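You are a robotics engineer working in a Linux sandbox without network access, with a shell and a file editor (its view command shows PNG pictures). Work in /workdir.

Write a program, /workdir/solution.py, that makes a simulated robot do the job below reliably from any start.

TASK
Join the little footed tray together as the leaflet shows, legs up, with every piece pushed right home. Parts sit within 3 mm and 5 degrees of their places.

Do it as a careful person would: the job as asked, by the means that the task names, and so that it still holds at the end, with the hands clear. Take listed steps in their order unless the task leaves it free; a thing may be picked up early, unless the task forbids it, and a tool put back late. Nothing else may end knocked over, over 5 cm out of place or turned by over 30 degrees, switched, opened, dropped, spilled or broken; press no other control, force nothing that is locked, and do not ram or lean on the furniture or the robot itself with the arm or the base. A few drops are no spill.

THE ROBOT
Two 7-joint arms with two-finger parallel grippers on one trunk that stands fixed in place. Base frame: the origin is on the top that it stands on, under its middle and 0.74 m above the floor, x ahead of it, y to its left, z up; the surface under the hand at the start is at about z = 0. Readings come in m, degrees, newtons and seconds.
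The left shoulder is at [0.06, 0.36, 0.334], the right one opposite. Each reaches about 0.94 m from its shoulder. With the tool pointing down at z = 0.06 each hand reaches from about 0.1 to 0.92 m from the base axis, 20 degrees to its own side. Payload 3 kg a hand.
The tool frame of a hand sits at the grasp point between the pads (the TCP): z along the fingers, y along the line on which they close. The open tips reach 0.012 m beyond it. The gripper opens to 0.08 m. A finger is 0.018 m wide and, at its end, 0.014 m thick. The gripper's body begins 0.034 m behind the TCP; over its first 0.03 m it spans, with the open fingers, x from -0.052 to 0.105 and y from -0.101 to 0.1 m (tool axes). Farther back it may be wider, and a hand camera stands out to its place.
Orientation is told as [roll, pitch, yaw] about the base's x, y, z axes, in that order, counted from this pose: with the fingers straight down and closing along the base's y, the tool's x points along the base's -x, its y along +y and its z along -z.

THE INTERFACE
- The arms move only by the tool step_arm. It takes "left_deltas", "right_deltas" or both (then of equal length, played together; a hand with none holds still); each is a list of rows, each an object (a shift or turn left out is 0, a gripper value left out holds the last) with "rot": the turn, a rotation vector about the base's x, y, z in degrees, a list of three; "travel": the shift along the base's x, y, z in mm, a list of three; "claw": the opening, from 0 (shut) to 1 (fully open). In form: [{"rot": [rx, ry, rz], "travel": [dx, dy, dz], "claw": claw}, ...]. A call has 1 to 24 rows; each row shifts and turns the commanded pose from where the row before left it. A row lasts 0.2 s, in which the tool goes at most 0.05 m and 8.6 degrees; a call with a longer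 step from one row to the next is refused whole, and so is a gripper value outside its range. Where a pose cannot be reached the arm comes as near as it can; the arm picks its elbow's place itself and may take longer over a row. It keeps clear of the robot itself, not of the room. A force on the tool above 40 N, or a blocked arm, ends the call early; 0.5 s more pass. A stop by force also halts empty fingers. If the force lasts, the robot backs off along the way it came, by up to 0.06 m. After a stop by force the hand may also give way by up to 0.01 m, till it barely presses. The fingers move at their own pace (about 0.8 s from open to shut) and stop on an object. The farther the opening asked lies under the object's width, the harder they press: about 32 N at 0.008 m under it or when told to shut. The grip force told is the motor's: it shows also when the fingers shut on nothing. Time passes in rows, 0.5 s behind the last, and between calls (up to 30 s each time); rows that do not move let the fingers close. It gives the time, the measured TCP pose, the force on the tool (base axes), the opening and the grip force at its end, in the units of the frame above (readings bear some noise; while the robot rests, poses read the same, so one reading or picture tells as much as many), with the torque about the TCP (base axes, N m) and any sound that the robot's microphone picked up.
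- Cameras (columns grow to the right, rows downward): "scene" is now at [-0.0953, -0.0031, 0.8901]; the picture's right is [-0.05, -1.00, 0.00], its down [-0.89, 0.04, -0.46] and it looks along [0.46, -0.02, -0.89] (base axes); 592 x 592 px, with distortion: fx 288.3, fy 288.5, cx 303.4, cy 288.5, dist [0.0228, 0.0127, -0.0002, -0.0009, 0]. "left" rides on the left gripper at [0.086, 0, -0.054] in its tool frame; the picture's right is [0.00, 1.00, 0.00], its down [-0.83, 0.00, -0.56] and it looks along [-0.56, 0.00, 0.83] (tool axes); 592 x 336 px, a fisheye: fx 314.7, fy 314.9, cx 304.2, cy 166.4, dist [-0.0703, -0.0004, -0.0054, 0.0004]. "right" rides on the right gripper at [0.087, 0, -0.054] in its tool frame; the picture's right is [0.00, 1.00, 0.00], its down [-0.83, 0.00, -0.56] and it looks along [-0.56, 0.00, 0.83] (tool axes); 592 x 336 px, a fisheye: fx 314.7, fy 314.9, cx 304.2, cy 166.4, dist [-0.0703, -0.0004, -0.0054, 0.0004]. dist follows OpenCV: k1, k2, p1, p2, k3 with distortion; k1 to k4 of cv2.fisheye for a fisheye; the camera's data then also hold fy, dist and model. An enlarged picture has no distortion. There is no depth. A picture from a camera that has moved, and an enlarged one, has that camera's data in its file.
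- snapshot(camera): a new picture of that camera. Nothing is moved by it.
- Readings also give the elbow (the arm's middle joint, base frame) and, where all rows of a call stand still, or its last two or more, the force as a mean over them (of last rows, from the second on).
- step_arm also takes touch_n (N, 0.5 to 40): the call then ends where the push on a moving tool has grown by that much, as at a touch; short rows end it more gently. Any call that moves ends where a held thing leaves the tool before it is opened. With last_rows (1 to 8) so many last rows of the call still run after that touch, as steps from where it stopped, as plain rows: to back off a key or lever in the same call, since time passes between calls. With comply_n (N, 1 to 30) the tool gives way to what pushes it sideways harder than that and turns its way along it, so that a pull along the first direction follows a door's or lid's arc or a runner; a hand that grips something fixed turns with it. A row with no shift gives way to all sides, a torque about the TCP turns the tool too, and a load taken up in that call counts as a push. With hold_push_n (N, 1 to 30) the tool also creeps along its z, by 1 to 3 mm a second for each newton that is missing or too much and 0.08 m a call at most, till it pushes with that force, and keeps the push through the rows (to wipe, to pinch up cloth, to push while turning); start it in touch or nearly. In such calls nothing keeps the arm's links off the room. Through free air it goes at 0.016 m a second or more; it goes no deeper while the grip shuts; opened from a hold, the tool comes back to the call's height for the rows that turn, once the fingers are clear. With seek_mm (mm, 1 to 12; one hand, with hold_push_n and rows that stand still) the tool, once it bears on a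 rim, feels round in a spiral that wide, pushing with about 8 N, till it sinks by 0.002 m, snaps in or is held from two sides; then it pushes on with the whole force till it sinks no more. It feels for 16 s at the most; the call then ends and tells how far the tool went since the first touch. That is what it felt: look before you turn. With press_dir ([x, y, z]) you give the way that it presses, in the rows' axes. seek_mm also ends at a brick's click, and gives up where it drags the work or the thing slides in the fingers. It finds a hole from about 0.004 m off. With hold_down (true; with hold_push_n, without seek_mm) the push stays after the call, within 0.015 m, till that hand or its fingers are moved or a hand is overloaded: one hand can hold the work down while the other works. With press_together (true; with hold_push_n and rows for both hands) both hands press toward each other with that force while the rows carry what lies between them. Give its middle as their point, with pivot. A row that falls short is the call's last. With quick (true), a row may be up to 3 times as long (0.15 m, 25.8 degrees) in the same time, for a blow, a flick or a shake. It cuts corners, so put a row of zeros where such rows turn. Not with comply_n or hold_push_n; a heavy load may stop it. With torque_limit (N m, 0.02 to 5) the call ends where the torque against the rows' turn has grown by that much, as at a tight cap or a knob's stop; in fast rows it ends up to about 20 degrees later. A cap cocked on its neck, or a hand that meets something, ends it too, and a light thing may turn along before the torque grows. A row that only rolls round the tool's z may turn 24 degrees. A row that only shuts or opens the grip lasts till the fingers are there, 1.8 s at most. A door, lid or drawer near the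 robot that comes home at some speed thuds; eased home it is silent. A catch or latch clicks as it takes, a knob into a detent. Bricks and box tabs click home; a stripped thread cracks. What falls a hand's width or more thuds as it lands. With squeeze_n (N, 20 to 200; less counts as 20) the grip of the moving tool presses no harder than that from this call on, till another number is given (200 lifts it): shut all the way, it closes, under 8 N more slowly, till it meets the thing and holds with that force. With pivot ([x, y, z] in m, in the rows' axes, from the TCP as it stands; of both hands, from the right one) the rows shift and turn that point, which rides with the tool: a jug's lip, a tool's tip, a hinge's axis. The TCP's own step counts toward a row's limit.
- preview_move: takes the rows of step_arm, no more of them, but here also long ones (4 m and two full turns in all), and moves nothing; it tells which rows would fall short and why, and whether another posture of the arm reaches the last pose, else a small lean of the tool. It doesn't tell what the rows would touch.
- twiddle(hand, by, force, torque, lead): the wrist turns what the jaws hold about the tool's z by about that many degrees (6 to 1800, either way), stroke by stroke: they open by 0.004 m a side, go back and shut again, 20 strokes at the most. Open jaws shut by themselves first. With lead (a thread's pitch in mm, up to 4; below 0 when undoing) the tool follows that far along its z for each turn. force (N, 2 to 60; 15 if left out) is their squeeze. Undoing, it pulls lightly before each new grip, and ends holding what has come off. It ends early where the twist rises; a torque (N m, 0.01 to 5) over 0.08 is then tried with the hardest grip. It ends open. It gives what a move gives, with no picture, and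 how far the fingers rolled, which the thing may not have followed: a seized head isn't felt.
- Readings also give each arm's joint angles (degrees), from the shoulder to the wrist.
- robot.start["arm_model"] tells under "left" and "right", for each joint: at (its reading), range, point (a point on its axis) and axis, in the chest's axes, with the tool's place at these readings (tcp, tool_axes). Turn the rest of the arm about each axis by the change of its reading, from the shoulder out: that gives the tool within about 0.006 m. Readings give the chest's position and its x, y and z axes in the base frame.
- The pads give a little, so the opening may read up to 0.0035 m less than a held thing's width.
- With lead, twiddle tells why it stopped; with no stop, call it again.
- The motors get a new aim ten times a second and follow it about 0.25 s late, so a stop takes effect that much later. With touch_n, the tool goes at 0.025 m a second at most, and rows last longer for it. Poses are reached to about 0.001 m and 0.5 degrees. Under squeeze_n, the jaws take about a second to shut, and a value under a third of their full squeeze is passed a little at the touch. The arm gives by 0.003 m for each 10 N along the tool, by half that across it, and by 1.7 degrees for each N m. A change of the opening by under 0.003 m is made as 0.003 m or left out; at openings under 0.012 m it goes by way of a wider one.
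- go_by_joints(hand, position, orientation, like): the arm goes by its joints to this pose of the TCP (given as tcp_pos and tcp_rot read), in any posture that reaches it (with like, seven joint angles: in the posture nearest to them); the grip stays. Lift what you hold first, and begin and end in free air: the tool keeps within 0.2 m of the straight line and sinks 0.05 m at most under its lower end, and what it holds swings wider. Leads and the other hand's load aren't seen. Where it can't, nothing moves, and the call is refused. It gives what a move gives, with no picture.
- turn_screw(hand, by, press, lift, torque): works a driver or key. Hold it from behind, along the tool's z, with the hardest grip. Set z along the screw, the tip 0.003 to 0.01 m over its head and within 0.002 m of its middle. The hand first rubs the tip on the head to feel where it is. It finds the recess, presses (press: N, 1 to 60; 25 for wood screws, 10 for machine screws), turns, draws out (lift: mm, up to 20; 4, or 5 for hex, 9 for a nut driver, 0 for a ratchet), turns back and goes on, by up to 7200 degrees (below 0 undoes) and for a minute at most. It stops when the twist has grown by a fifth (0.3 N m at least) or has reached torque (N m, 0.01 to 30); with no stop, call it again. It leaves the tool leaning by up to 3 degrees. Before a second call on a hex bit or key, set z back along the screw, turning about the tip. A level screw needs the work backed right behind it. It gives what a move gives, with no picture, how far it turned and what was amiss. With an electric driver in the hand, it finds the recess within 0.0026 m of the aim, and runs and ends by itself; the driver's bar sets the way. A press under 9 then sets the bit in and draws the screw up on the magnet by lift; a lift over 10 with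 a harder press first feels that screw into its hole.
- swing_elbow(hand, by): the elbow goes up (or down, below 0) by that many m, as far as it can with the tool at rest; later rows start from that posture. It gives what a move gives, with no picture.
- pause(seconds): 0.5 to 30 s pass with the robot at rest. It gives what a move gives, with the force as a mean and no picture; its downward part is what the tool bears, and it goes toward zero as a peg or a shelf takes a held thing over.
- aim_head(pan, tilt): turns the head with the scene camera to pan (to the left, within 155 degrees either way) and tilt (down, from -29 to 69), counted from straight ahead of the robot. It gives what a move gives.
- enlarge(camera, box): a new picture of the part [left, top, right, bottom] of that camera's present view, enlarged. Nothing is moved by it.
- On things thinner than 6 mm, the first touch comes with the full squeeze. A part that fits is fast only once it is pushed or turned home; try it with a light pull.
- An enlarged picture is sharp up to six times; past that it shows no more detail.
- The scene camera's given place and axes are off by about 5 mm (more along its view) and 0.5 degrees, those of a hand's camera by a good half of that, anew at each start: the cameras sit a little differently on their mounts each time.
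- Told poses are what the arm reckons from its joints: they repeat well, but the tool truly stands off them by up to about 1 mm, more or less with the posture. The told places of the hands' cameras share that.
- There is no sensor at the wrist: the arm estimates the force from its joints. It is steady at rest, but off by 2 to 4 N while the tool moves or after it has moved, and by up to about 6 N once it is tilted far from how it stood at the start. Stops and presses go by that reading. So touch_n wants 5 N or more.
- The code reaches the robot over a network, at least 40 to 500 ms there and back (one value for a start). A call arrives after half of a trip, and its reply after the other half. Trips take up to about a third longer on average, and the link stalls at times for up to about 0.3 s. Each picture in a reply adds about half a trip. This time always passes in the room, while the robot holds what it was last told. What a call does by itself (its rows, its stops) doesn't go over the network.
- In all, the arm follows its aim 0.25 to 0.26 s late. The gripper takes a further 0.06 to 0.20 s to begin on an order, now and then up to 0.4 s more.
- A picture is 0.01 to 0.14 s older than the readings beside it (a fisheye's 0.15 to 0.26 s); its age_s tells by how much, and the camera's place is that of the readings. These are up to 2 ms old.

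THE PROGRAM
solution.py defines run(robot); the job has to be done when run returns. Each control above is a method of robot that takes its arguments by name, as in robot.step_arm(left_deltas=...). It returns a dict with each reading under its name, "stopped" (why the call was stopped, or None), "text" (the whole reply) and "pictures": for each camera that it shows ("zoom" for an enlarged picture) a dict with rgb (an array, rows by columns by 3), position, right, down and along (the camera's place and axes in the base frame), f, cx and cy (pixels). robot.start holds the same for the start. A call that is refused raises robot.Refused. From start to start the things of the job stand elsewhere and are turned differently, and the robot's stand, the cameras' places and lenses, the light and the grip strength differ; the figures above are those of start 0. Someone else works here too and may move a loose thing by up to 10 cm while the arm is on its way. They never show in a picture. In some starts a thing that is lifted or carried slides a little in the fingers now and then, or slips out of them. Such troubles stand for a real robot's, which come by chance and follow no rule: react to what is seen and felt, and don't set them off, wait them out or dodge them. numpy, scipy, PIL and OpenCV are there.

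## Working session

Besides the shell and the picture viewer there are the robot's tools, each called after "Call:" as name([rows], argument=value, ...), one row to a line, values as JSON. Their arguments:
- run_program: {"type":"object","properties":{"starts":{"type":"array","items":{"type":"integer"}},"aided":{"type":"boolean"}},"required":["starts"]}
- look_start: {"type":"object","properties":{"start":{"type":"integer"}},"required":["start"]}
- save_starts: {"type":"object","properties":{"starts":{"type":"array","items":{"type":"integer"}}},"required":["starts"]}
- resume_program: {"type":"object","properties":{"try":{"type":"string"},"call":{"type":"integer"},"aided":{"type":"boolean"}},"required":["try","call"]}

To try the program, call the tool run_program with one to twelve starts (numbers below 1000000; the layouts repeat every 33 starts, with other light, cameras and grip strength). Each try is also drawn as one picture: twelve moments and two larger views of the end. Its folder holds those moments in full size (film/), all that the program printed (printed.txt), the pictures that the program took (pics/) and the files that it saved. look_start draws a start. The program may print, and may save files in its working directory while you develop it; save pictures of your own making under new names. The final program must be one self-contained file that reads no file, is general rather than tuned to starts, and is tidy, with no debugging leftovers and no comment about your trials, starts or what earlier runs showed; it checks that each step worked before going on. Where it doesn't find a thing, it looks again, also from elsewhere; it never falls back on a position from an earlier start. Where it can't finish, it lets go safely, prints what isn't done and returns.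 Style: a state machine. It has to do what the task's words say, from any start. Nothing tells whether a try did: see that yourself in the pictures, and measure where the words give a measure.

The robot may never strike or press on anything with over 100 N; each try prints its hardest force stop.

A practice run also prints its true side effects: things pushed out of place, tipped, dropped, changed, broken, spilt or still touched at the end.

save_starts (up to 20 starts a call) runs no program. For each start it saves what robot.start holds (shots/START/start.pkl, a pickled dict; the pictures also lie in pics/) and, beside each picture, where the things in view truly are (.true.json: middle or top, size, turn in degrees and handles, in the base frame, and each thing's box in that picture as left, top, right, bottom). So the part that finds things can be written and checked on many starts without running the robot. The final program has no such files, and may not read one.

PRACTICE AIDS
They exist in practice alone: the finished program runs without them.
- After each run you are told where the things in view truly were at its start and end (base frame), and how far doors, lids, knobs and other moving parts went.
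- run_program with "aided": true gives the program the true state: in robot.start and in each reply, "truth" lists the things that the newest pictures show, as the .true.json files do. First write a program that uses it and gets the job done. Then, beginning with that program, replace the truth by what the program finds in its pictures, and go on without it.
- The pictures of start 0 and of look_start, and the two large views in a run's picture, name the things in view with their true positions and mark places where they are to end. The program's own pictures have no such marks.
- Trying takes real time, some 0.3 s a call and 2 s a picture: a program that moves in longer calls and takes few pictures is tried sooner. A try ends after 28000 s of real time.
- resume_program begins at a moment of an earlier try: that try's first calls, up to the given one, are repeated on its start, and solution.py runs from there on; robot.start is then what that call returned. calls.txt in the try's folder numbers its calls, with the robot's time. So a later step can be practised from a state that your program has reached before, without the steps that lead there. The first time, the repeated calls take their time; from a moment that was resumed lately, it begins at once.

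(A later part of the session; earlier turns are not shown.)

```bash
cd /workdir && cat src/g_states.py
```

```text
# ---------------------------------------------------------------------------------------------
# The job, as a state machine: each state does one step, checks it and returns the next state
# ---------------------------------------------------------------------------------------------

MAX_SETBACKS = 40
# How far a thing that stays level, any piece (x along it) and a held piece (tool axes) may be
# off: most likely, and after a small push or slide.
LEVEL_DOUBTS = np.array([[0.8, 0.8, 0.6, 0.1, 0.1, 0.25], [5, 5, 0.8, 0.15, 0.15, 2.5]])
PIECE_DOUBTS = np.array([[0.8, 0.8, 0.7, 0.15, 0.1, 0.1], LOOSE_DOUBT])
GRIP_DOUBTS = np.array([[0.5, 0.4, 0.5, 0.1, 0.1, 0.1], [5, 0.5, 5, 0.5, 5, 0.5]])
# Where to aim, try after try, when a piece lands beside its joint: along and across the camera's view.
PROBES = ((0, 0), (1.3, 0), (-1.3, 0), (0, 0), (0, 1.3), (0, -1.3), (2.8, 0), (-2.8, 0),
          (1.5, 1.8), (-1.5, -1.8), (1.5, -1.8), (-1.5, 1.8))
HOVER = 220.0  # about how high the tool gets between a piece's stand and its seat
AHEAD = np.array([500.0, 0.0, 0.0])
SPOTS = [np.array([x, y, 20.0]) for x in (330, 620) for y in (-560, -280, 0, 280, 560)]


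class Assembler:
    def __init__(self, robot):
        self.rig, self.bench = Rig(robot), Bench()
        self.job = self.seat = self.origin = self.focus = self.leads = None
        self.setbacks = self.looks = self.misses = 0

    def run(self):
        state = self.survey
        while state:
            try:
                state = state()
            except Trouble as trouble:
                print(f'Setback: {trouble}.')
                self.setbacks += 1
                state = self.recover if self.setbacks < MAX_SETBACKS else self.finish

    # Getting about.

    def route(self, arm, start, goal):
        """Stops on the lowest clear way from one tool pose to another."""
        load = arm.held
        obstacles = [thing for thing in self.bench.obstacles(load) if thing is not TABLE]
        for height in np.arange(0 if load else SAFE_HEIGHT, PARK_HEIGHT + 60, 20):
            stops = [raised(start, height), raised(goal, height)]
            tools = np.array(stops[:1] + arm.way(stops[0], stops[1:], 30))
            if ((not load or clearance(load.shape, tools @ arm.grip, obstacles + [TABLE]) > LOAD_ROOM)
                    and clearance(fingers_shape(60), tools, obstacles) > TRAVEL_ROOM
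                    and arm.room(tools, obstacles) > TRAVEL_ROOM):
                break
        else:
            stops = [raised(start, 330), raised(goal, 330)]
        stops = [stop for before, stop in zip([start] + stops, stops + [goal]) if apart(before, stop).max() > 0.01]
        return stops or [goal]

    def travel(self, arm, goal, opening=None):
        arm.go(self.route(arm, arm.aim, goal), opening)

    def park(self, *arms):
        for arm in arms:
            if not arm.held and not arm.parked:
                self.travel(arm, arm.home, FULL_OPENING)
                if arm.swivel > 15:
                    arm.straighten()

    def can_go(self, arm, *stops):
        """Gets the other hand out of the way and tells whether this one reaches the stops."""
        self.park(self.rig.other(arm))
        return arm.reaches(self.route(arm, arm.aim, stops[0]) + list(stops[1:]))

    # Looking.

    def look_around(self, point, distance=420.0, count=3, arm=None):
        """Views of a point from several directions, by the hand that gets round it best."""
        arms = sorted(self.rig.arms, key=lambda a: abs(np.linalg.norm((point - a.shoulder)[:2]) - 480))
        views = []
        for arm in [arm] if arm else arms:
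            self.park(*[arm] * (arm.swivel > MAX_SWIVEL))
            for tool in self.bench.viewpoints(arm, point, distance, count):
                if self.can_go(arm, tool):
                    self.travel(arm, tool, FULL_OPENING)
                    views.append(self.rig.hand_view(arm))
            if views:
                break
        return views

    def find(self, name, shape, likely):
        """Hunts for a standing thing with the head's camera, and then spot by spot with the hands'."""
        def views():
            self.park(*self.rig.arms)
            yield self.rig.scene_view(likely, 450)
            yield self.rig.scene_view()
            for spot in sorted(SPOTS, key=lambda spot: np.linalg.norm(spot - likely)):
                yield from self.look_around(spot, 460, 1)

        thing = Thing(name, shape, np.eye(4))
        for view in views():
            if hunt([view], thing, self.bench.things(), likely, 750) > (SEEN if self.setbacks else CLEAR):
                return thing
        raise Trouble(f'a {name} is not found')

    def tray_view(self):
        """The head camera's close view of the tray, aligned to it."""
        view = self.rig.scene_view(self.bench.panel.middle + 70 * Z, 190)
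        error = CameraError(view.shot_error, (1.5, 1.5, 1.5, 0.02, 0.02, 0.1))
        refine([view], self.bench.tray(), self.bench.things(), [error], (2.5, 1.5, 0.8))
        return view

    def locate(self, views, things, doubts, frame=None):
        """Follows things; if the fit is not clear, hunts around for a better one. Tells whether they are seen."""
        first = things[0]
        quality = follow(views, things, self.bench.things(), doubts, frame)
        if quality < (CLEAR if first not in self.bench.tray()[1:] else FAINT):
            rival = Piece(first.kind, first.pose) if isinstance(first, Piece) else Thing('', merged(things), first.pose)
            if hunt(views, rival, self.bench.things(*things), first.middle, 160) > max(SEEN, quality + 0.08):
                move_together(things, rival.pose)
                return True
        return quality > FAINT

    def locate_standing(self, views, things):
        move_together(things, levelled(things[0].pose))
        return self.locate(views, things, LEVEL_DOUBTS)

    def locate_piece(self, views, piece):
        return self.locate(views, [piece], PIECE_DOUBTS, piece.pose @ lengthwise(piece))

    def locate_held(self, views, arm, doubts):
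        """Measures how the piece sits in the fingers, where it may have slid or swung."""
        piece = arm.held
        quality = follow(views, [piece], self.bench.things(), doubts, arm.pose)
        if quality < CLEAR:
            needed = max(SEEN, quality + 0.08)
            for pitch, sink in itertools.product((0, -15, 15, -30, 30, -50, 50, -75, 75), (0, 12)):
                rival = Piece(piece.kind, shift(z=-sink) @ arm.pose @ turn(Y, pitch) @ arm.grip)
                rival_quality = track(views, [rival], self.bench.things(piece), 1.5 * doubts[-1], arm.pose)
                if rival_quality > needed:
                    piece.pose, quality, needed = rival.pose, rival_quality, rival_quality
        arm.note_grip()
        return quality > FAINT

    def review(self, views, centre):
        """Checks each thing that the views show well, and hunts around the centre for lost pieces."""
        bench = self.bench
        stocks = [stock for stock in map(bench.stocked, bench.boards) if len(stock) > 1]
        for things in [bench.tray()] + stocks:
            if exposure(views, things[0], bench.things()) > 0.7:
                self.locate_standing(views, things)
        for piece in bench.pieces:
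            if not piece.lost and exposure(views, piece, bench.things()) > 0.6:
                piece.lost = not self.locate_piece(views, piece)
                bench.book(piece, HOME if piece.place is None else 2 * HOME)
        for piece in sorted(bench.lost(), key=lambda piece: -np.ptp(piece.shape.corners, axis=0).max()):
            rivals = [Piece(piece.kind, where) for where in [piece.pose] + bench.vacancies(piece.kind)]
            qualities = [hunt(views, rivals[0], bench.things(), centre, 260)]
            qualities += [track(views, [rival], bench.things(), PIECE_DOUBTS[0]) for rival in rivals[1:]]
            if max(qualities) > SEEN:
                piece.pose, piece.lost = rivals[np.argmax(qualities)].pose, False
                bench.book(piece)

    def leads_to(self, piece):
        """Spots where a lost piece may lie: what the head's camera suggests, then all of the table."""
        spots = sorted(SPOTS, key=lambda spot: np.linalg.norm(spot - piece.middle))
        for spot in [piece.middle * [1, 1, 0]] + spots:
            self.park(*self.rig.arms)
            rival = Piece(piece.kind, piece.pose)
            if hunt([self.rig.scene_view(spot, 220)], rival, self.bench.things(), spot, 260) > SEEN:
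                yield rival.middle
        yield from spots

    # The states: finding out where things are.

    def survey(self):
        """Finds the leaflet's stand, the panel and the two boards."""
        rig, bench = self.rig, self.bench
        for arm in rig.arms:
            arm.go([raised(arm.aim, PARK_HEIGHT), arm.home], FULL_OPENING)
        leaflet = Thing('leaflet', LEAFLET, np.eye(4))
        for point in (None, 0.4 * AHEAD):
            if not bench.leaflet and hunt([rig.scene_view(point, 400)], leaflet, [], 0.6 * AHEAD, 750) > SEEN:
                bench.leaflet = leaflet
        bench.panel = self.find('panel', PANEL, AHEAD)
        bench.boards.append(self.find('board', LOADED_BOARD, bench.panel.middle))
        bench.boards.append(self.find('board', LOADED_BOARD, 2 * bench.panel.middle - bench.boards[0].middle))
        return self.calibrate

    def calibrate(self):
        """Adjusts the cameras' mounts and the standing things to views from all cameras, and finds the pieces."""
        rig, bench = self.rig, self.bench
        self.park(*rig.arms)
        whole, views = rig.scene_view(), [rig.scene_view(bench.panel.middle, 480)]
        centres = [transform(board.pose, np.array([0, 35, 10])) for board in bench.boards]
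        looks = [self.look_around(centre) for centre in centres]
        views += sum(looks, [])
        for arm in rig.arms:
            if not any(view.mount_error is arm.mount_error for view in views):
                views += self.look_around(bench.panel.middle, arm=arm)
        things = [bench.panel] + bench.boards
        adjust(views, things, bench.things(), [rig.scene_error] + [arm.mount_error for arm in rig.arms])
        if min(agreement(views, [thing], bench.things()) for thing in things) < FAINT:
            raise Trouble('the pictures do not agree')
        if bench.leaflet:
            track([whole], [bench.leaflet], bench.things(), STANDING_DOUBT)
        for board in bench.boards:
            board.shape = BOARD
            bench.pieces += [Piece(kind, board.pose @ where) for kind in LEAFLET_ORDER for where in kind.shelf]
        for board, look, centre in zip(bench.boards, looks, centres):
            bench.pieces.append(Piece(RUNNER, board.pose @ RUNNER_REST, lost=True))
            self.review(look, centre)
        return self.choose

    def search(self):
        """Looks closely at the spot in doubt."""
        centre = self.focus * [1, 1, 0] + 20 * Z
        self.review(self.look_around(centre), centre)
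        return self.choose

    def sweep(self):
        """Follows the next lead to a lost piece."""
        self.focus = next(self.leads, None)
        return self.finish if self.focus is None else self.search

    # The states: taking a piece.

    def choose(self):
        """Picks the next piece in the leaflet's order, and the hand and the grasp for it."""
        bench, arms = self.bench, self.rig.arms
        kind = bench.next_kind()
        if kind is None:
            return self.inspect
        if self.setbacks >= MAX_SETBACKS:
            return self.finish
        for piece in bench.lost(kind):
            self.leads = self.leads or self.leads_to(piece)
            return self.sweep
        self.leads = None
        self.park(*[arm for arm in arms if arm.swivel > MAX_SWIVEL])
        strays, pieces = bench.strays(), bench.loose(kind)
        others = [piece for piece in pieces if piece not in strays]
        for job in itertools.chain(bench.jobs(arms, strays), bench.jobs(arms, others)):
            tool, target = job.grasp.tool, job.target
            if self.can_go(job.arm, stand_off(tool), tool, raised(tool, HOVER), raised(target, HOVER), target):
                self.job = job
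                return self.approach
        self.focus = pieces[0].middle
        raise Trouble(f'no hand can take a {kind.name}')

    def approach(self):
        """Stops short of the piece and looks where exactly it is."""
        arm, piece, grasp = self.job[:3]
        self.focus, expected = piece.middle, piece.pose
        piece.failures += 1
        self.travel(arm, stand_off(grasp.tool), FULL_OPENING)
        piece.lost = not self.locate([self.rig.hand_view(arm)], [piece], LEVEL_DOUBTS)
        if piece.lost or (apart(expected @ lengthwise(piece), piece.pose @ lengthwise(piece)) > (2.5, 4)).any():
            self.focus = piece.middle
            raise Trouble(f'the {piece.name} is not where it was')
        self.job = self.job._replace(grasp=grasp._replace(tool=piece.pose @ inverse(expected) @ grasp.tool))
        return self.grasp if grasp.hold else self.drag

    def grasp(self):
        """Takes the piece and lifts it; one that already sits in its joint is only pressed home."""
        arm, piece, grasp = self.job[:3]
        arm.go([stand_off(grasp.tool)], grasp.opening)
        self.close_on(arm, piece, grasp)
        self.looks = self.misses = 0
        self.origin, self.seat = piece.pose, self.bench.seat_of(piece, piece.kind.bite)
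        if self.seat:
            return self.press
        if arm.feel(shift(z=20) @ arm.aim, force=12):
            raise Trouble(f'the {piece.name} does not come up')
        return self.carry

    def close_on(self, arm, piece, grasp):
        """Goes in from the stand-off and shuts the fingers, which square the piece up between them."""
        if arm.feel(grasp.tool) and apart(arm.pose, grasp.tool)[0] > 3:
            raise Trouble(f'the fingers met something on the way to the {piece.name}')
        arm.set_opening(0)
        if not -3.5 < arm.gap - grasp.hold.width < 6:
            arm.set_opening(grasp.opening)
            raise Trouble(f'the fingers missed the {piece.name}')
        arm.held, arm.hold = piece, grasp.hold
        arm.note_grip()
        point, axis = transform(arm.grip, grasp.hold.point), arm.grip[:3, :3] @ grasp.hold.axis
        aligned = axis * [0, 1, 1] if arm.askew else np.sign(axis[1]) * Y
        arm.grip = shift(*point * [1, 0, 1]) @ swing(axis, aligned) @ shift(*-point) @ arm.grip
        piece.pose = arm.pose @ arm.grip

    def let_go(self, arm):
        arm.held = None
        arm.set_opening(arm.gap + 14)
        arm.feel(arm.aim @ shift(z=-35), force=15)
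        arm.go([arm.aim @ shift(z=-45)], FULL_OPENING)

    # The states: joining a piece.

    def hover_pose(self, height):
        """The tool's pose that holds the piece that high above its seat."""
        return self.bench.panel.pose @ shift(z=height) @ self.seat.goal @ inverse(self.job.arm.grip)

    def height_left(self):
        middle = self.job.piece.shape.middle
        return (self.job.piece.middle - transform(self.bench.panel.pose @ self.seat.goal, middle))[2]

    def carry(self):
        """Brings the held piece over a seat, or to whatever detour it needs."""
        arm, piece, place = self.job.arm, self.job.piece, self.job.place
        if piece.kind is not self.bench.next_kind() or self.looks > len(PROBES) + 4:
            return self.set_down
        for self.seat, _ in up_to(8, self.bench.placements(arm, piece, arm.grip, arm.gap, place)):
            hover = raised(self.hover_pose(piece.kind.entry + 20), SAFE_HEIGHT)
            if not arm.askew and self.can_go(arm, hover, self.hover_pose(0)):
                self.job = self.job._replace(place=self.seat.place)
                self.travel(arm, hover)
                return self.line_up
        return self.hand_over

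    def line_up(self):
        """Measures the held piece and the tray in one picture."""
        arm, piece = self.job.arm, self.job.piece
        self.focus, before = self.bench.panel.middle, self.hover_pose(0)
        self.looks += 1
        views = [self.rig.hand_view(arm)]
        if not self.locate_standing(views, self.bench.tray()):
            raise Trouble('the tray is not where it was')
        if not self.locate_held(views + [self.tray_view()], arm, GRIP_DOUBTS):
            self.looks += 4
            raise Trouble(f'the {piece.name} is not in the fingers as it was')
        return self.carry if (apart(before, self.hover_pose(0)) > (4, 2.5)).any() else self.insert

    def insert(self):
        """Lowers the piece into its joint by feel."""
        arm, piece = self.job.arm, self.job.piece
        panel, entry = self.bench.panel.pose, piece.kind.entry
        along, across = PROBES[self.misses % len(PROBES)]
        probe = shift(*turn(Z, heading(arm.pose[:3, :3] @ HAND_CAMERA_AXIS))[:3, :3] @ (along, across, 0))
        above, lined_up = (probe @ self.hover_pose(entry + height) for height in (12, 3))
        # A leg comes down a little outside its corner, to pass the aprons' ends.
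        leeway = shift(*panel[:3, :3] @ (np.sign(self.seat.goal[:3, 3]) * [2.5, 2.5, 0] * (piece.kind is LEG)))
        arm.go([leeway @ raised(above, arm.aim[2, 3])])
        if not arm.feel(leeway @ above):
            arm.go([above, lined_up], step=5.0)
            lag = difference(piece.pose, lined_up @ arm.grip) * [1, 1, 0, 0, 0, 1]
            lined_up = displaced(lined_up @ arm.grip, 0.7 * lag) @ inverse(arm.grip)
            arm.play([lined_up], pressing=True)
            arm.feel(shift(z=-entry - 4.5) @ lined_up, step=2.0 if entry < 20 else 3.0, force=9)
        return self.press if self.height_left() < piece.kind.bite else self.withdraw

    def press(self):
        """Pushes the piece right home."""
        arm = self.job.arm
        if self.height_left() > 2.0:
            arm.feel(shift(z=-self.height_left() - 5) @ arm.aim, step=2.0, force=20)
        if self.height_left() > 2.5:
            return self.withdraw
        arm.play(line_between(arm.aim, shift(z=-3) @ arm.aim, 1.0), pressing=True)
        return self.release

    def withdraw(self):
        """Lifts a piece that did not go in, for another try."""
        arm, piece = self.job.arm, self.job.piece
        self.misses += 1
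        arm.feel(shift(z=max(piece.kind.entry - self.height_left(), 0) + 8) @ arm.aim, force=15)
        if arm.empty:
            raise Trouble(f'the {piece.name} slipped out')
        return self.carry

    def release(self):
        """Lets go, backs off and looks whether the piece sits right home."""
        arm, piece = self.job.arm, self.job.piece
        arm.play(line_between(arm.aim, arm.pose, 2.0), pressing=True)
        self.let_go(arm)
        self.focus, piece.pose = self.bench.panel.middle, self.bench.panel.pose @ self.seat.goal
        piece.place = self.seat.place
        views = [self.rig.hand_view(arm)]
        seen = self.locate_standing(views, self.bench.tray()) and self.locate_piece(views + [self.tray_view()], piece)
        self.bench.book(piece)
        if not seen or piece.place is None:
            raise Trouble(f'the {piece.name} does not look home')
        print(f'Joined a {piece.name}.')
        return self.choose

    # The states: detours and setbacks.

    def hand_over(self):
        """Passes the piece to the other hand, which takes it the way it has to go in."""
        giver, piece = self.job.arm, self.job.piece
        taker = self.rig.other(giver)
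        ways = [] if giver.askew else self.bench.handovers(giver, taker, piece, giver.grip, giver.gap)
        for where, grasp in up_to(6, ways):
            waiting = grasp.tool @ shift(z=-90)
            if self.can_go(giver, where @ inverse(giver.grip)) and self.can_go(taker, waiting, grasp.tool):
                break
        else:
            return self.set_down
        self.looks += 3
        self.travel(giver, where @ inverse(giver.grip))
        self.travel(taker, waiting, FULL_OPENING)
        views = [self.rig.hand_view(giver), self.rig.hand_view(taker)]
        if not self.locate_held(views, giver, GRIP_DOUBTS + [1, 1, 1, 3, 1, 1]):
            raise Trouble(f'the {piece.name} is not in the fingers as it was')
        grasp = grasp._replace(tool=piece.pose @ inverse(where) @ grasp.tool)
        taker.go([grasp.tool @ shift(z=-60)], grasp.opening)
        self.close_on(taker, piece, grasp)
        self.job = Job(taker, piece, grasp)
        self.let_go(giver)
        self.park(giver)
        return self.carry

    def set_down(self):
        """Lays the held piece on a free spot, or else back where it was."""
        arm, piece = self.job.arm, self.job.piece
        self.setbacks += 1
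        for tool in [*up_to(8, self.bench.free_spots(arm, piece, arm.grip, arm.gap)), self.origin @ inverse(arm.grip)]:
            above = shift(z=70) @ tool
            if arm.room([tool], self.bench.obstacles(piece)) > 0 and self.can_go(arm, above, tool):
                self.travel(arm, above)
                arm.feel(shift(z=-4) @ tool, step=4.0, force=6)
                self.let_go(arm)
                self.focus = piece.middle
                return self.search
        raise Trouble(f'there is no spot for the {piece.name}')

    def drag(self):
        """Draws a piece that the fingers cannot get round out into the open, under their tips."""
        arm, piece, grasp, target, _ = self.job
        self.setbacks += 1
        move = shift(*(target - grasp.tool)[:2, 3])
        arm.go([raised(grasp.tool, SAFE_HEIGHT)], 0)
        if arm.feel(shift(z=-6) @ grasp.tool, force=6):
            pressed = shift(z=-2) @ arm.aim
            arm.play([pressed] * 2, pressing=True)
            arm.play(line_between(pressed, move @ pressed, 5.0), pressing=True, touch_n=14)
        arm.feel(raised(arm.aim, SAFE_HEIGHT), force=20)
        piece.pose = move @ piece.pose
        self.focus = piece.middle
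        return self.search

    def recover(self):
        """After a setback: backs the empty hands off, and looks again."""
        for arm in self.rig.arms:
            if arm.held and arm.empty:
                self.focus, arm.held.lost, arm.held = arm.held.middle, True, None
            if not arm.held and arm.pose[2, 3] < 300:
                arm.feel(arm.aim @ shift(z=-50), force=20)
        if not self.bench.pieces:
            self.bench = Bench()
            return self.survey
        return self.step_aside if any(arm.held for arm in self.rig.arms) else self.search

    def step_aside(self):
        """Takes the held piece back over where it came from, so that the head's camera sees the tray."""
        arm = self.job.arm
        self.park(self.rig.other(arm))
        arm.feel(raised(arm.aim, SAFE_HEIGHT + 50), force=15)
        self.travel(arm, raised(self.job.grasp.tool, SAFE_HEIGHT + 50))
        self.locate_standing([self.rig.scene_view(self.bench.panel.middle, 300)], self.bench.tray())
        return self.carry

    def inspect(self):
        """Looks at the whole tray from three sides."""
        self.focus = self.bench.panel.middle
        self.review(self.look_around(self.focus + 50 * Z, 380), self.focus)
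        return self.choose if self.bench.next_kind() else self.finish

    def finish(self):
        """Lays down what is still held, takes the hands away and reports."""
        for arm in self.rig.arms:
            with suppress(Trouble):
                if arm.held:
                    self.set_down()
            with suppress(Trouble):
                self.park(arm)
        joined = Counter(piece.kind for piece in self.bench.pieces if piece.place is not None)
        missing = [f'{len(kind.places) - joined[kind]} x {kind.name}' for kind in LEAFLET_ORDER
                   if joined[kind] < len(kind.places)]
        print('Not joined: ' + ', '.join(missing) if missing else 'The tray is joined.')


def run(robot):
    Assembler(robot).run()
```

```bash
cd /workdir && cat src/c_vision.py src/d_hunt.py
```

```text
# ---------------------------------------------------------------------------------------------
# Pictures, and fitting the models to them
# ---------------------------------------------------------------------------------------------

# Agreements of a fitted thing with the pictures: enough to keep believing in a pose, enough to
# take up a new one, and enough to look no further.
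FAINT, SEEN, CLEAR = 0.33, 0.45, 0.58
MOUNT_DOUBT = np.array([4, 4, 5, 0.5, 0.5, 0.5])  # of a camera's told pose, in its own axes
SHOT_DOUBT = np.array([0.5, 0.5, 0.5, 0.07, 0.07, 0.07])  # what differs from picture to picture


def camera_pose(picture):
    axes = np.transpose([picture[name] for name in ('right', 'down', 'along')])
    return pose(np.array(picture['position']) * 1000, Rotation.from_matrix(axes).as_matrix())


def undistorted(picture):
    """The picture as a pinhole camera would take it: colours, valid pixels, focal length, centre."""
    rgb, focal = picture['rgb'], picture['f']
    centre = np.array([picture['cx'], picture['cy']])
    size, valid = np.array(rgb.shape[1::-1]), np.ones(rgb.shape[:2], np.uint8)
    if picture.get('model') not in ('fisheye', 'radial'):
        return rgb, valid, focal, centre
    fisheye = picture['model'] == 'fisheye'
    border = np.array([90, 24]) * fisheye
    lens = np.array([[focal, 0, centre[0]], [0, picture['fy'], centre[1]], [0, 0, 1]])
    centre = centre + border
    pinhole = np.array([[focal, 0, centre[0]], [0, focal, centre[1]], [0, 0, 1]])
    make_maps = cv2.fisheye.initUndistortRectifyMap if fisheye else cv2.initUndistortRectifyMap
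    maps = make_maps(lens, np.array(picture['dist'], float), np.eye(3), pinhole,
                     tuple(int(n) for n in size + 2 * border), cv2.CV_32FC1)
    rgb = cv2.remap(rgb, *maps, cv2.INTER_CUBIC, borderMode=cv2.BORDER_REPLICATE)
    return rgb, cv2.remap(valid, *maps, cv2.INTER_NEAREST), focal, centre


class View:
    """A picture with its camera's pose. The mount error is shared by all views of a camera."""

    def __init__(self, picture, mount_error, screens=()):
        rgb, valid, self.focal, self.centre = undistorted(picture)
        self.told = camera_pose(picture)
        self.mount_error, self.shot_error = mount_error, np.zeros(6)
        self.screens = list(screens)  # parts of the robot that hide things
        self.valid = cv2.erode(valid, np.ones((7, 7), np.uint8), borderValue=0).astype(np.float32)
        rgb = rgb.astype(np.float32)
        redness = np.log(cv2.GaussianBlur(rgb, (0, 0), 0.8) + 12) @ np.float32([1, -1.6, 0.6])
        counts, steps = np.histogram(redness, 22, (-0.14, 0.08))
        self.image = np.dstack([rgb, redness - np.float32(steps[counts.argmax()] + 0.005)])

    @property
    def pose(self):
        return self.told @ motion(self.mount_error + self.shot_error)

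    def project(self, points):
        local = transform(inverse(self.pose), points)
        return local[..., :2] / np.maximum(local[..., 2:], 1) * self.focal + self.centre

    def rays(self, pixels):
        local = np.c_[(pixels - self.centre) / self.focal, np.ones(len(pixels))]
        return unit(local) @ self.pose[:3, :3].T


def lookup(image, pixels, border=cv2.BORDER_CONSTANT):
    """The image's values at an array (rows, columns, 2) of pixel positions."""
    if not pixels.size:
        return np.zeros(pixels.shape[:2] + image.shape[2:])
    return cv2.remap(image, pixels.astype(np.float32), None, cv2.INTER_LINEAR, borderMode=border)


class Edges:
    """The edge points of some things that a view can see, and the picture's edges near each."""

    PEAKS = 8

    def __init__(self, view, things, scenery):
        self.view, self.things = view, things
        points = np.concatenate([transform(t.pose, t.shape.points) for t in things])
        tangents = np.concatenate([t.shape.tangents @ t.pose[:3, :3].T for t in things])
        owners = np.concatenate([np.full(len(t.shape.points), n) for n, t in enumerate(things)])
        slacks = np.array([t.shape.slack for t in things])[owners]
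        solids = things + [t for t in scenery if t not in things] + view.screens
        eye = view.pose[:3, 3]
        ranges, rays = np.linalg.norm(points - eye, axis=1), unit(points - eye)
        across = np.cross(rays, tangents)
        seen = (lookup(view.valid, view.project(points)[None])[0] > 0.99) & (rays @ view.pose[:3, 2] > 0.3)
        seen &= (np.linalg.norm(across, axis=1) > 0.2) & (points[:, 2] > -3)
        seen[seen] = cast(eye, rays[seen], solids)[0] > (ranges - slacks)[seen]
        self.points, self.tangents, self.owners = points[seen], tangents[seen], owners[seen]
        across = unit(across[seen])
        self.pixels = view.project(self.points)
        along = unit(view.project(self.points + 0.1 * self.tangents) - self.pixels)
        normal = along[:, ::-1] * [1, -1]
        scale = ((view.project(self.points + 0.1 * across) - self.pixels) * normal).sum(1, keepdims=True) * 10
        stride = np.hypot(1, 0.25 * scale)  # a pixel, or more where rounded corners show up close
        self.along, self.normal = along * stride, normal * stride
        self.gradient = across * scale / stride  # strides along the normal for each mm of shift
        self.tones = [cast(eye, view.rays(self.pixels + side * self.normal), solids)[1] for side in (-2, 2)]
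        self.offsets = self.strengths = None

    def jacobian(self, frame):
        """Strides that each point moves along its normal for a twist about the given frame."""
        moments = np.radians(np.cross(self.points - frame[:3, 3], self.gradient))
        return np.c_[self.gradient @ frame[:3, :3], moments @ frame[:3, :3]]

    def scan(self, reach):
        """Finds the strongest edges along each normal; those with the wrong colours count less."""
        steps = np.arange(-int(reach) - 4, int(reach) + 4.1, 0.5)
        line = self.pixels[:, None] + self.normal[:, None] * steps[:, None]
        profile = np.mean([lookup(self.view.image, line + side * self.along[:, None], cv2.BORDER_REPLICATE)
                           for side in (-2, -1, 0, 1, 2)], 0)
        rgb, redness = profile[..., :3], profile[..., 3]
        slope = np.linalg.norm(rgb[:, 7:-4] - rgb[:, 4:-7], axis=2)
        slope = (slope[:, 1:] + slope[:, :-1]) / 2
        left, middle, right = slope[:, :-2], slope[:, 1:-1], slope[:, 2:]
        offsets = steps[7:-7] + 0.25 * (left - right) / np.minimum(left - 2 * middle + right, -1e-6)
        contrast = middle / (rgb[:, 7:-7].mean(2) + 40)
        strengths = contrast ** 2 / (contrast ** 2 + 0.13 ** 2) * (middle > left) * (middle >= right)
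        before, after = redness[:, 2:-12], redness[:, 12:-2]
        first, second = (tone[:, None] for tone in self.tones)
        fitting = np.select(
            [np.abs(first - second) == 1, np.maximum(first, second) == RED, first + second == PLAIN],
            [ramp((before - after) * (first - second), -0.03, 0.08), ramp(np.maximum(before, after), 0.03, 0.14),
             1 - ramp(np.maximum(before, after), 0.08, 0.2)], 1.0)
        strengths = strengths * (0.12 + 0.88 * fitting)
        best = np.argsort(-strengths, axis=1)[:, :self.PEAKS]
        self.offsets, self.strengths = (np.take_along_axis(a, best, 1) for a in (offsets, strengths))

    def likelihoods(self, moved, blur):
        return self.strengths * np.exp(-0.5 * np.minimum(((self.offsets - moved[:, None]) / blur) ** 2, 60))


class Shifting:
    """Unknown: a rigid motion of some things, with its doubt along and about the frame's axes."""

    def __init__(self, things, doubt, frame=None):
        self.things, self.doubt, self.value = things, np.array(doubt, float), np.zeros(6)
        self.frame = shift(*things[0].middle) if frame is None else frame

    def jacobian(self, edges):
        moved = np.array([thing in self.things for thing in edges.things])[edges.owners]
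        return edges.jacobian(self.frame) * moved[:, None] if moved.any() else None

    def advance(self, step):
        change = self.frame @ motion(step) @ inverse(self.frame)
        for thing in self.things:
            thing.pose = change @ thing.pose
        self.frame, self.value = change @ self.frame, self.value + step


class CameraError:
    """Unknown: the error of a camera's mount or of a single shot (value is that very array)."""

    def __init__(self, value, doubt):
        self.value, self.doubt = value, np.array(doubt, float)

    def jacobian(self, edges):
        view = edges.view
        return -edges.jacobian(view.pose) if self.value is view.mount_error or self.value is view.shot_error else None

    def advance(self, step):
        self.value += step


def climb(score, starts, steps, rounds, rng):
    """Random hill climbing from many starts at once; gives the results, best first."""
    for number in range(rounds):
        noise = rng.normal(size=(len(starts), 12, 6)) * steps * 0.82 ** number
        noise *= rng.random(noise.shape) < 0.6
        noise[:, 0] = 0
        trials = starts[:, None] + noise
        scores = score(trials.reshape(-1, 6)).reshape(len(starts), -1)
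        starts = trials[np.arange(len(starts)), scores.argmax(1)]
    return starts[np.argsort(-scores.max(1))]


def visible_edges(views, things, scenery):
    return [edges for edges in (Edges(view, things, scenery) for view in views) if len(edges.points)]


def search(views, things, scenery, unknown, share):
    """Finds the best value of one unknown within a share of its doubt."""
    rng, spread, terms = np.random.default_rng(0), unknown.doubt * share, []
    for edges in visible_edges(views, things, scenery):
        jacobian = unknown.jacobian(edges)
        if jacobian is None:
            continue
        reach = int(np.clip(2.5 * np.percentile(np.linalg.norm(jacobian * spread, axis=1), 85), 4, 70))
        edges.scan(reach)
        chosen = rng.permutation(len(jacobian))[:350]
        table = np.transpose([edges.likelihoods(np.full(len(jacobian), step), max(1, reach / 16)).max(1)
                              for step in range(-reach, reach + 1)])
        terms.append((jacobian[chosen], np.pad(table[chosen], ((0, 0), (1, 1))), reach))
    if not terms:
        return

    def score(steps):
        total = sum(table[np.arange(len(table)), np.clip(steps @ jacobian.T + reach + 1.5, 0, 2 * reach + 2)
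                          .astype(int)].mean(1) for jacobian, table, reach in terms)
        return total / len(terms) - 0.004 * (((steps + unknown.value) / unknown.doubt) ** 2).sum(1)

    starts = np.r_[np.zeros((1, 6)), rng.normal(size=(2500, 6)) * spread * rng.uniform(0.2, 1.3, (2500, 1))]
    starts = starts[np.argsort(-score(starts))[:24]]
    unknown.advance(climb(score, starts, spread * 0.4, 14, rng)[0])


def refine(views, things, scenery, unknowns, blurs=(1.5, 0.8)):
    """Adjusts all the unknowns together, each edge point drawn to the picture's edges near it."""
    stiffness = np.concatenate([unknown.doubt for unknown in unknowns]) ** -2.0
    for blur in blurs:
        terms = []
        for edges in visible_edges(views, things, scenery):
            edges.scan(3 * blur + 1)
            parts = [(n, unknown.jacobian(edges)) for n, unknown in enumerate(unknowns)]
            parts = [(np.arange(6) + 6 * n, jacobian) for n, jacobian in parts if jacobian is not None]
            if parts:
                terms.append((edges, np.concatenate([p[0] for p in parts]), np.hstack([p[1] for p in parts])))
        values, step = np.concatenate([unknown.value for unknown in unknowns]), np.zeros(len(stiffness))
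        for width in np.linspace(blur, 0.6 * blur, 6):
            matrix, vector = np.diag(stiffness), -stiffness * values
            for edges, columns, jacobian in terms:
                shares = edges.likelihoods(jacobian @ step[columns], width)
                shares /= shares.sum(1, keepdims=True) + 0.25
                matrix[np.ix_(columns, columns)] += jacobian.T * shares.sum(1) @ jacobian
                vector[columns] += jacobian.T @ (shares * edges.offsets).sum(1)
            step = np.linalg.solve(matrix, vector)
        for unknown, part in zip(unknowns, step.reshape(-1, 6)):
            unknown.advance(part)


def agreement(views, things, scenery):
    """How well the pictures show the things at their poses, 0 to 1; edges of each direction count alike."""
    matches, directions = [], []
    for edges in visible_edges(views, things, scenery):
        edges.scan(3)
        matches.append(edges.likelihoods(np.zeros(len(edges.points)), 1.1).max(1))
        directions.append(np.abs(edges.tangents @ things[0].pose[:3, :3]).argmax(1))
    if not matches:
        return 0.0
    matches, directions = np.concatenate(matches), np.concatenate(directions)
    counts, sums = np.bincount(directions, minlength=3), np.bincount(directions, matches, 3)
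    weights = np.minimum(counts, 15 * len(views))
    return float(weights @ (sums / np.maximum(counts, 1)) / max(weights.sum(), 15))


def exposure(views, thing, scenery):
    """How much of the thing the views should show: edge points seen, for each that it has."""
    sharp = sum(ramp(np.linalg.norm(edges.gradient, axis=1), 0.3, 0.8).sum()
                for edges in visible_edges(views, [thing], scenery))
    return sharp / len(thing.shape.points)


def fit(views, things, scenery, unknown):
    """Searches and refines one unknown."""
    for share in (1.0, 0.3):
        search(views, things, scenery, unknown, share)
    refine(views, things, scenery, [unknown])


def track(views, things, scenery, doubt, frame=None):
    """Moves the things together to where the pictures show them; gives their agreement."""
    fit(views, things, scenery, Shifting(things, doubt, frame))
    return agreement(views, things, scenery)


def follow(views, things, scenery, doubts, frame=None):
    """Tracks things that have most likely stayed put: a wider doubt has to fit clearly better."""
    before, results = things[0].pose, []
    for rank, doubt in enumerate(doubts):
        quality = track(views, things, scenery, doubt, frame)
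        if rank == 0 or quality > SEEN:
            results.append((quality - 0.06 * rank, quality, things[0].pose))
        move_together(things, before)
    _, quality, where = max(results, key=lambda result: result[0])
    if quality > FAINT:
        move_together(things, where)
    return quality


def adjust(views, things, scenery, mounts):
    """Fits the cameras' mounts and the poses of some standing things to all the views together."""
    for thing in things:
        thing.pose = levelled(thing.pose)
    for view in views:
        fit([view], things, scenery, CameraError(view.shot_error, (9, 9, 6, 0.6, 0.6, 0.8)))
    unknowns = [CameraError(mount, MOUNT_DOUBT) for mount in mounts]
    unknowns += [CameraError(view.shot_error, SHOT_DOUBT) for view in views]
    unknowns += [Shifting([thing], (30, 30, 0.05, 0.02, 0.02, 5)) for thing in things]
    refine(views, things, scenery, unknowns, (3.0, 2.0, 1.2, 0.8))


# ---------------------------------------------------------------------------------------------
# Finding a thing whose pose is not known
# ---------------------------------------------------------------------------------------------

STANDING_DOUBT = np.array([6, 6, 1.0, 0.2, 0.2, 2])  # of a thing that stands flat on the table
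LOOSE_DOUBT = np.array([3, 3, 3, 5, 2.5, 2])  # of a piece that lies anyhow; x runs along the piece


class Clues:
    """What a view shows beyond the known things: red (or grey) patches, and edges with their directions."""

    def __init__(self, view, known, red):
        self.view = view
        height, width = view.valid.shape
        pixels = np.stack(np.meshgrid(np.arange(0, width, 2), np.arange(0, height, 2)), -1) + 0.5
        rays, eye = view.rays(pixels.reshape(-1, 2)), view.pose[:3, 3]

        def mask(flags):
            coarse = cv2.dilate(flags.reshape(pixels.shape[:2]).astype(np.float32), np.ones((3, 3)))
            return cv2.resize(coarse, (width, height))

        unhidden = view.valid * (1 - mask(np.isfinite(cast(eye, rays, view.screens)[0])))
        rgb = cv2.GaussianBlur(view.image[..., :3], (0, 0), 1.0)
        colour = ramp(view.image[..., 3], 0.05, 0.2) if red else ramp((rgb[..., 2] + 1) / (rgb[..., 0] + 12), 0.72, 0.84)
        colour = (2 * colour - 1) * (1 - mask(cast(eye, rays, known)[1] > PLAIN))
        across, down = (np.gradient(rgb, axis=axis) / (rgb.mean(2, keepdims=True) + 40) for axis in (1, 0))
        xx, yy, xy = (across * across).sum(2), (down * down).sum(2), (across * down).sum(2)
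        lines = np.dstack([yy - xx, -2 * xy]) / (xx + yy + 0.04 ** 2)[..., None]
        novel = np.ones_like(unhidden)
        for edges in visible_edges([view], known, []) if known else []:
            for pixel, along in zip(edges.pixels, edges.along):
                cv2.line(novel, *(tuple(int(n) for n in pixel + side * along) for side in (-9, 9)), 0.0, 5)
        self.map = cv2.GaussianBlur(np.dstack([colour, lines * novel[..., None]]).astype(np.float32)
                                    * unhidden[..., None], (0, 0), 1.5)

    def edge_samples(self, count, rng):
        """Pairs of rays through random edge pixels and their neighbours along the edge."""
        weights = np.linalg.norm(self.map[..., 1:], axis=2) ** 3 + 1e-9
        weights *= 0.05 + (cv2.dilate(self.map[..., 0], np.ones((7, 7))) > 0.5)
        rows, columns = np.unravel_index(rng.choice(weights.size, count, p=weights.ravel() / weights.sum()),
                                         weights.shape)
        angles = np.arctan2(self.map[rows, columns, 2], self.map[rows, columns, 1]) / 2
        pixels = np.c_[columns, rows]
        return self.view.rays(pixels), self.view.rays(pixels + np.c_[np.cos(angles), np.sin(angles)])

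    def support(self, inner, starts, ends):
        """Evidence for each of many poses, given its inner points and short bits of its edges."""
        pixels = self.view.project(starts)
        along = unit(self.view.project(ends) - pixels)
        lines = lookup(self.map, pixels)
        score = 1.5 * (lines[..., 1] * (2 * along[..., 0] ** 2 - 1)
                       + lines[..., 2] * 2 * along[..., 0] * along[..., 1]).mean(1)
        return score + lookup(self.map, self.view.project(inner))[..., 0].mean(1)


def inner_points(shape, count, rng):
    """Random points within the blocks that give the shape its colour."""
    volumes = (shape.high - shape.low).prod(1) * (shape.tones == shape.tones.max())
    chosen = rng.choice(len(volumes), count, p=volumes / volumes.sum())
    return rng.uniform(shape.low[chosen], shape.high[chosen])


def guesses(views, thing, known, centre, radius, count=8):
    """Likely poses of a thing within a radius of a point. Pieces may lie anyhow, others stand flat."""
    rng, shape, loose = np.random.default_rng(0), thing.shape, isinstance(thing, Piece)
    clues = [Clues(view, known, RED in shape.tones) for view in views]
    model = lengthwise(thing)
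    chosen = rng.choice(len(shape.points), 90)
    inner, corners, starts, ends = (
        transform(inverse(model), points) for points in
        (inner_points(shape, 50, rng), shape.corners, shape.points[chosen], (shape.points + shape.tangents)[chosen]))

    def placed(states, points):
        axes = Rotation.from_euler('xyz', states[:, 3:], degrees=True).as_matrix()
        return (points @ axes.transpose(0, 2, 1) + states[:, None, :3]).astype(np.float32)

    def score(states):
        sets = [placed(states, points) for points in (inner, starts, ends)]
        sunk = np.maximum(-placed(states, corners)[..., 2].min(1) - 2, 0)
        return np.mean([clue.support(*sets) for clue in clues], 0) - 0.1 * sunk

    seeds = []
    for clue in clues:
        number = 60000 // len(clues)
        states, eye = np.zeros((number, 6)), clue.view.pose[:3, 3]
        if loose:
            anyhow = rng.random((3, number)) < 0.35
            states[:, 3] = 90 * rng.integers(4, size=number) + anyhow[0] * rng.uniform(-45, 45, number)
            states[:, 4] = anyhow[1] * rng.normal(0, 12, number)
            if thing.kind.long_axis is Z:
                states[:, 4] += rng.choice([0, 0, -90, 90], number)
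            states[:, 2] = np.where(anyhow[2], rng.exponential(30, number), rng.choice([0, 8, 16, 20], number))
        states[:, 2] -= placed(states * [0, 0, 0, 1, 1, 1], corners)[..., 2].min(1)
        pick = rng.integers(len(starts), size=number)
        tilts = Rotation.from_euler('xyz', states[:, 3:], degrees=True)
        spot, tangent = tilts.apply(starts[pick]), tilts.apply((ends - starts)[pick])
        hit, beside = (eye + rays * ((states[:, 2] + spot[:, 2] - eye[2]) / np.minimum(rays[:, 2], -0.05))[:, None]
                       for rays in clue.edge_samples(number, rng))
        states[:, 5] = heading((beside - hit).T) - heading(tangent.T) + rng.choice([0, 180], number)
        states[:, :2] = (hit - Rotation.from_euler('z', states[:, 5:], degrees=True).apply(spot))[:, :2]
        seeds.append(states[np.linalg.norm(states[:, :2] - centre[:2], axis=1) < radius])
    seeds = rng.permutation(np.concatenate(seeds))[:15000]
    if not len(seeds):
        return []
    steps = np.array([6, 6, 4, 10, 3, 3]) if loose else np.array([10, 10, 0, 0, 0, 3])
    found = []
    for state in climb(score, seeds[np.argsort(-score(seeds))[:120]], steps, 14, rng):
        where = pose(state[:3], Rotation.from_euler('xyz', state[3:], degrees=True).as_matrix()) @ inverse(model)
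        if len(found) < count and not any(coincide(thing, where, other) for other in found):
            found.append(where)
    return found


def lengthwise(thing):
    """The frame, in the thing's own, that lies at its middle with x along its length."""
    return shift(*thing.shape.middle) @ swing(X, thing.kind.long_axis if isinstance(thing, Piece) else X)


def coincide(thing, first, second, distance=8.0, angle=10.0):
    """Whether two poses of a thing look alike, given its symmetry."""
    symmetries = thing.kind.symmetries if isinstance(thing, Piece) else HALF_TURNS[:1 + (thing.shape is PANEL)]
    middle = shift(*thing.shape.middle)
    return any((apart(first @ spin @ middle, second @ middle) < (distance, angle)).all() for spin in symmetries)


def hunt(views, thing, known, centre, radius):
    """Puts the thing at the best pose that the views offer and gives its agreement with them."""
    best, best_pose = 0.0, thing.pose
    for where in guesses(views, thing, known, centre, radius):
        thing.pose = where
        if isinstance(thing, Piece):
            quality = track(views, [thing], known, LOOSE_DOUBT, where @ lengthwise(thing))
        else:
            quality = track(views, [thing], known, STANDING_DOUBT)
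        if quality > best and clearance(thing.shape, thing.pose, known) > -5:
            best, best_pose = quality, thing.pose
    thing.pose = best_pose
    return best
```

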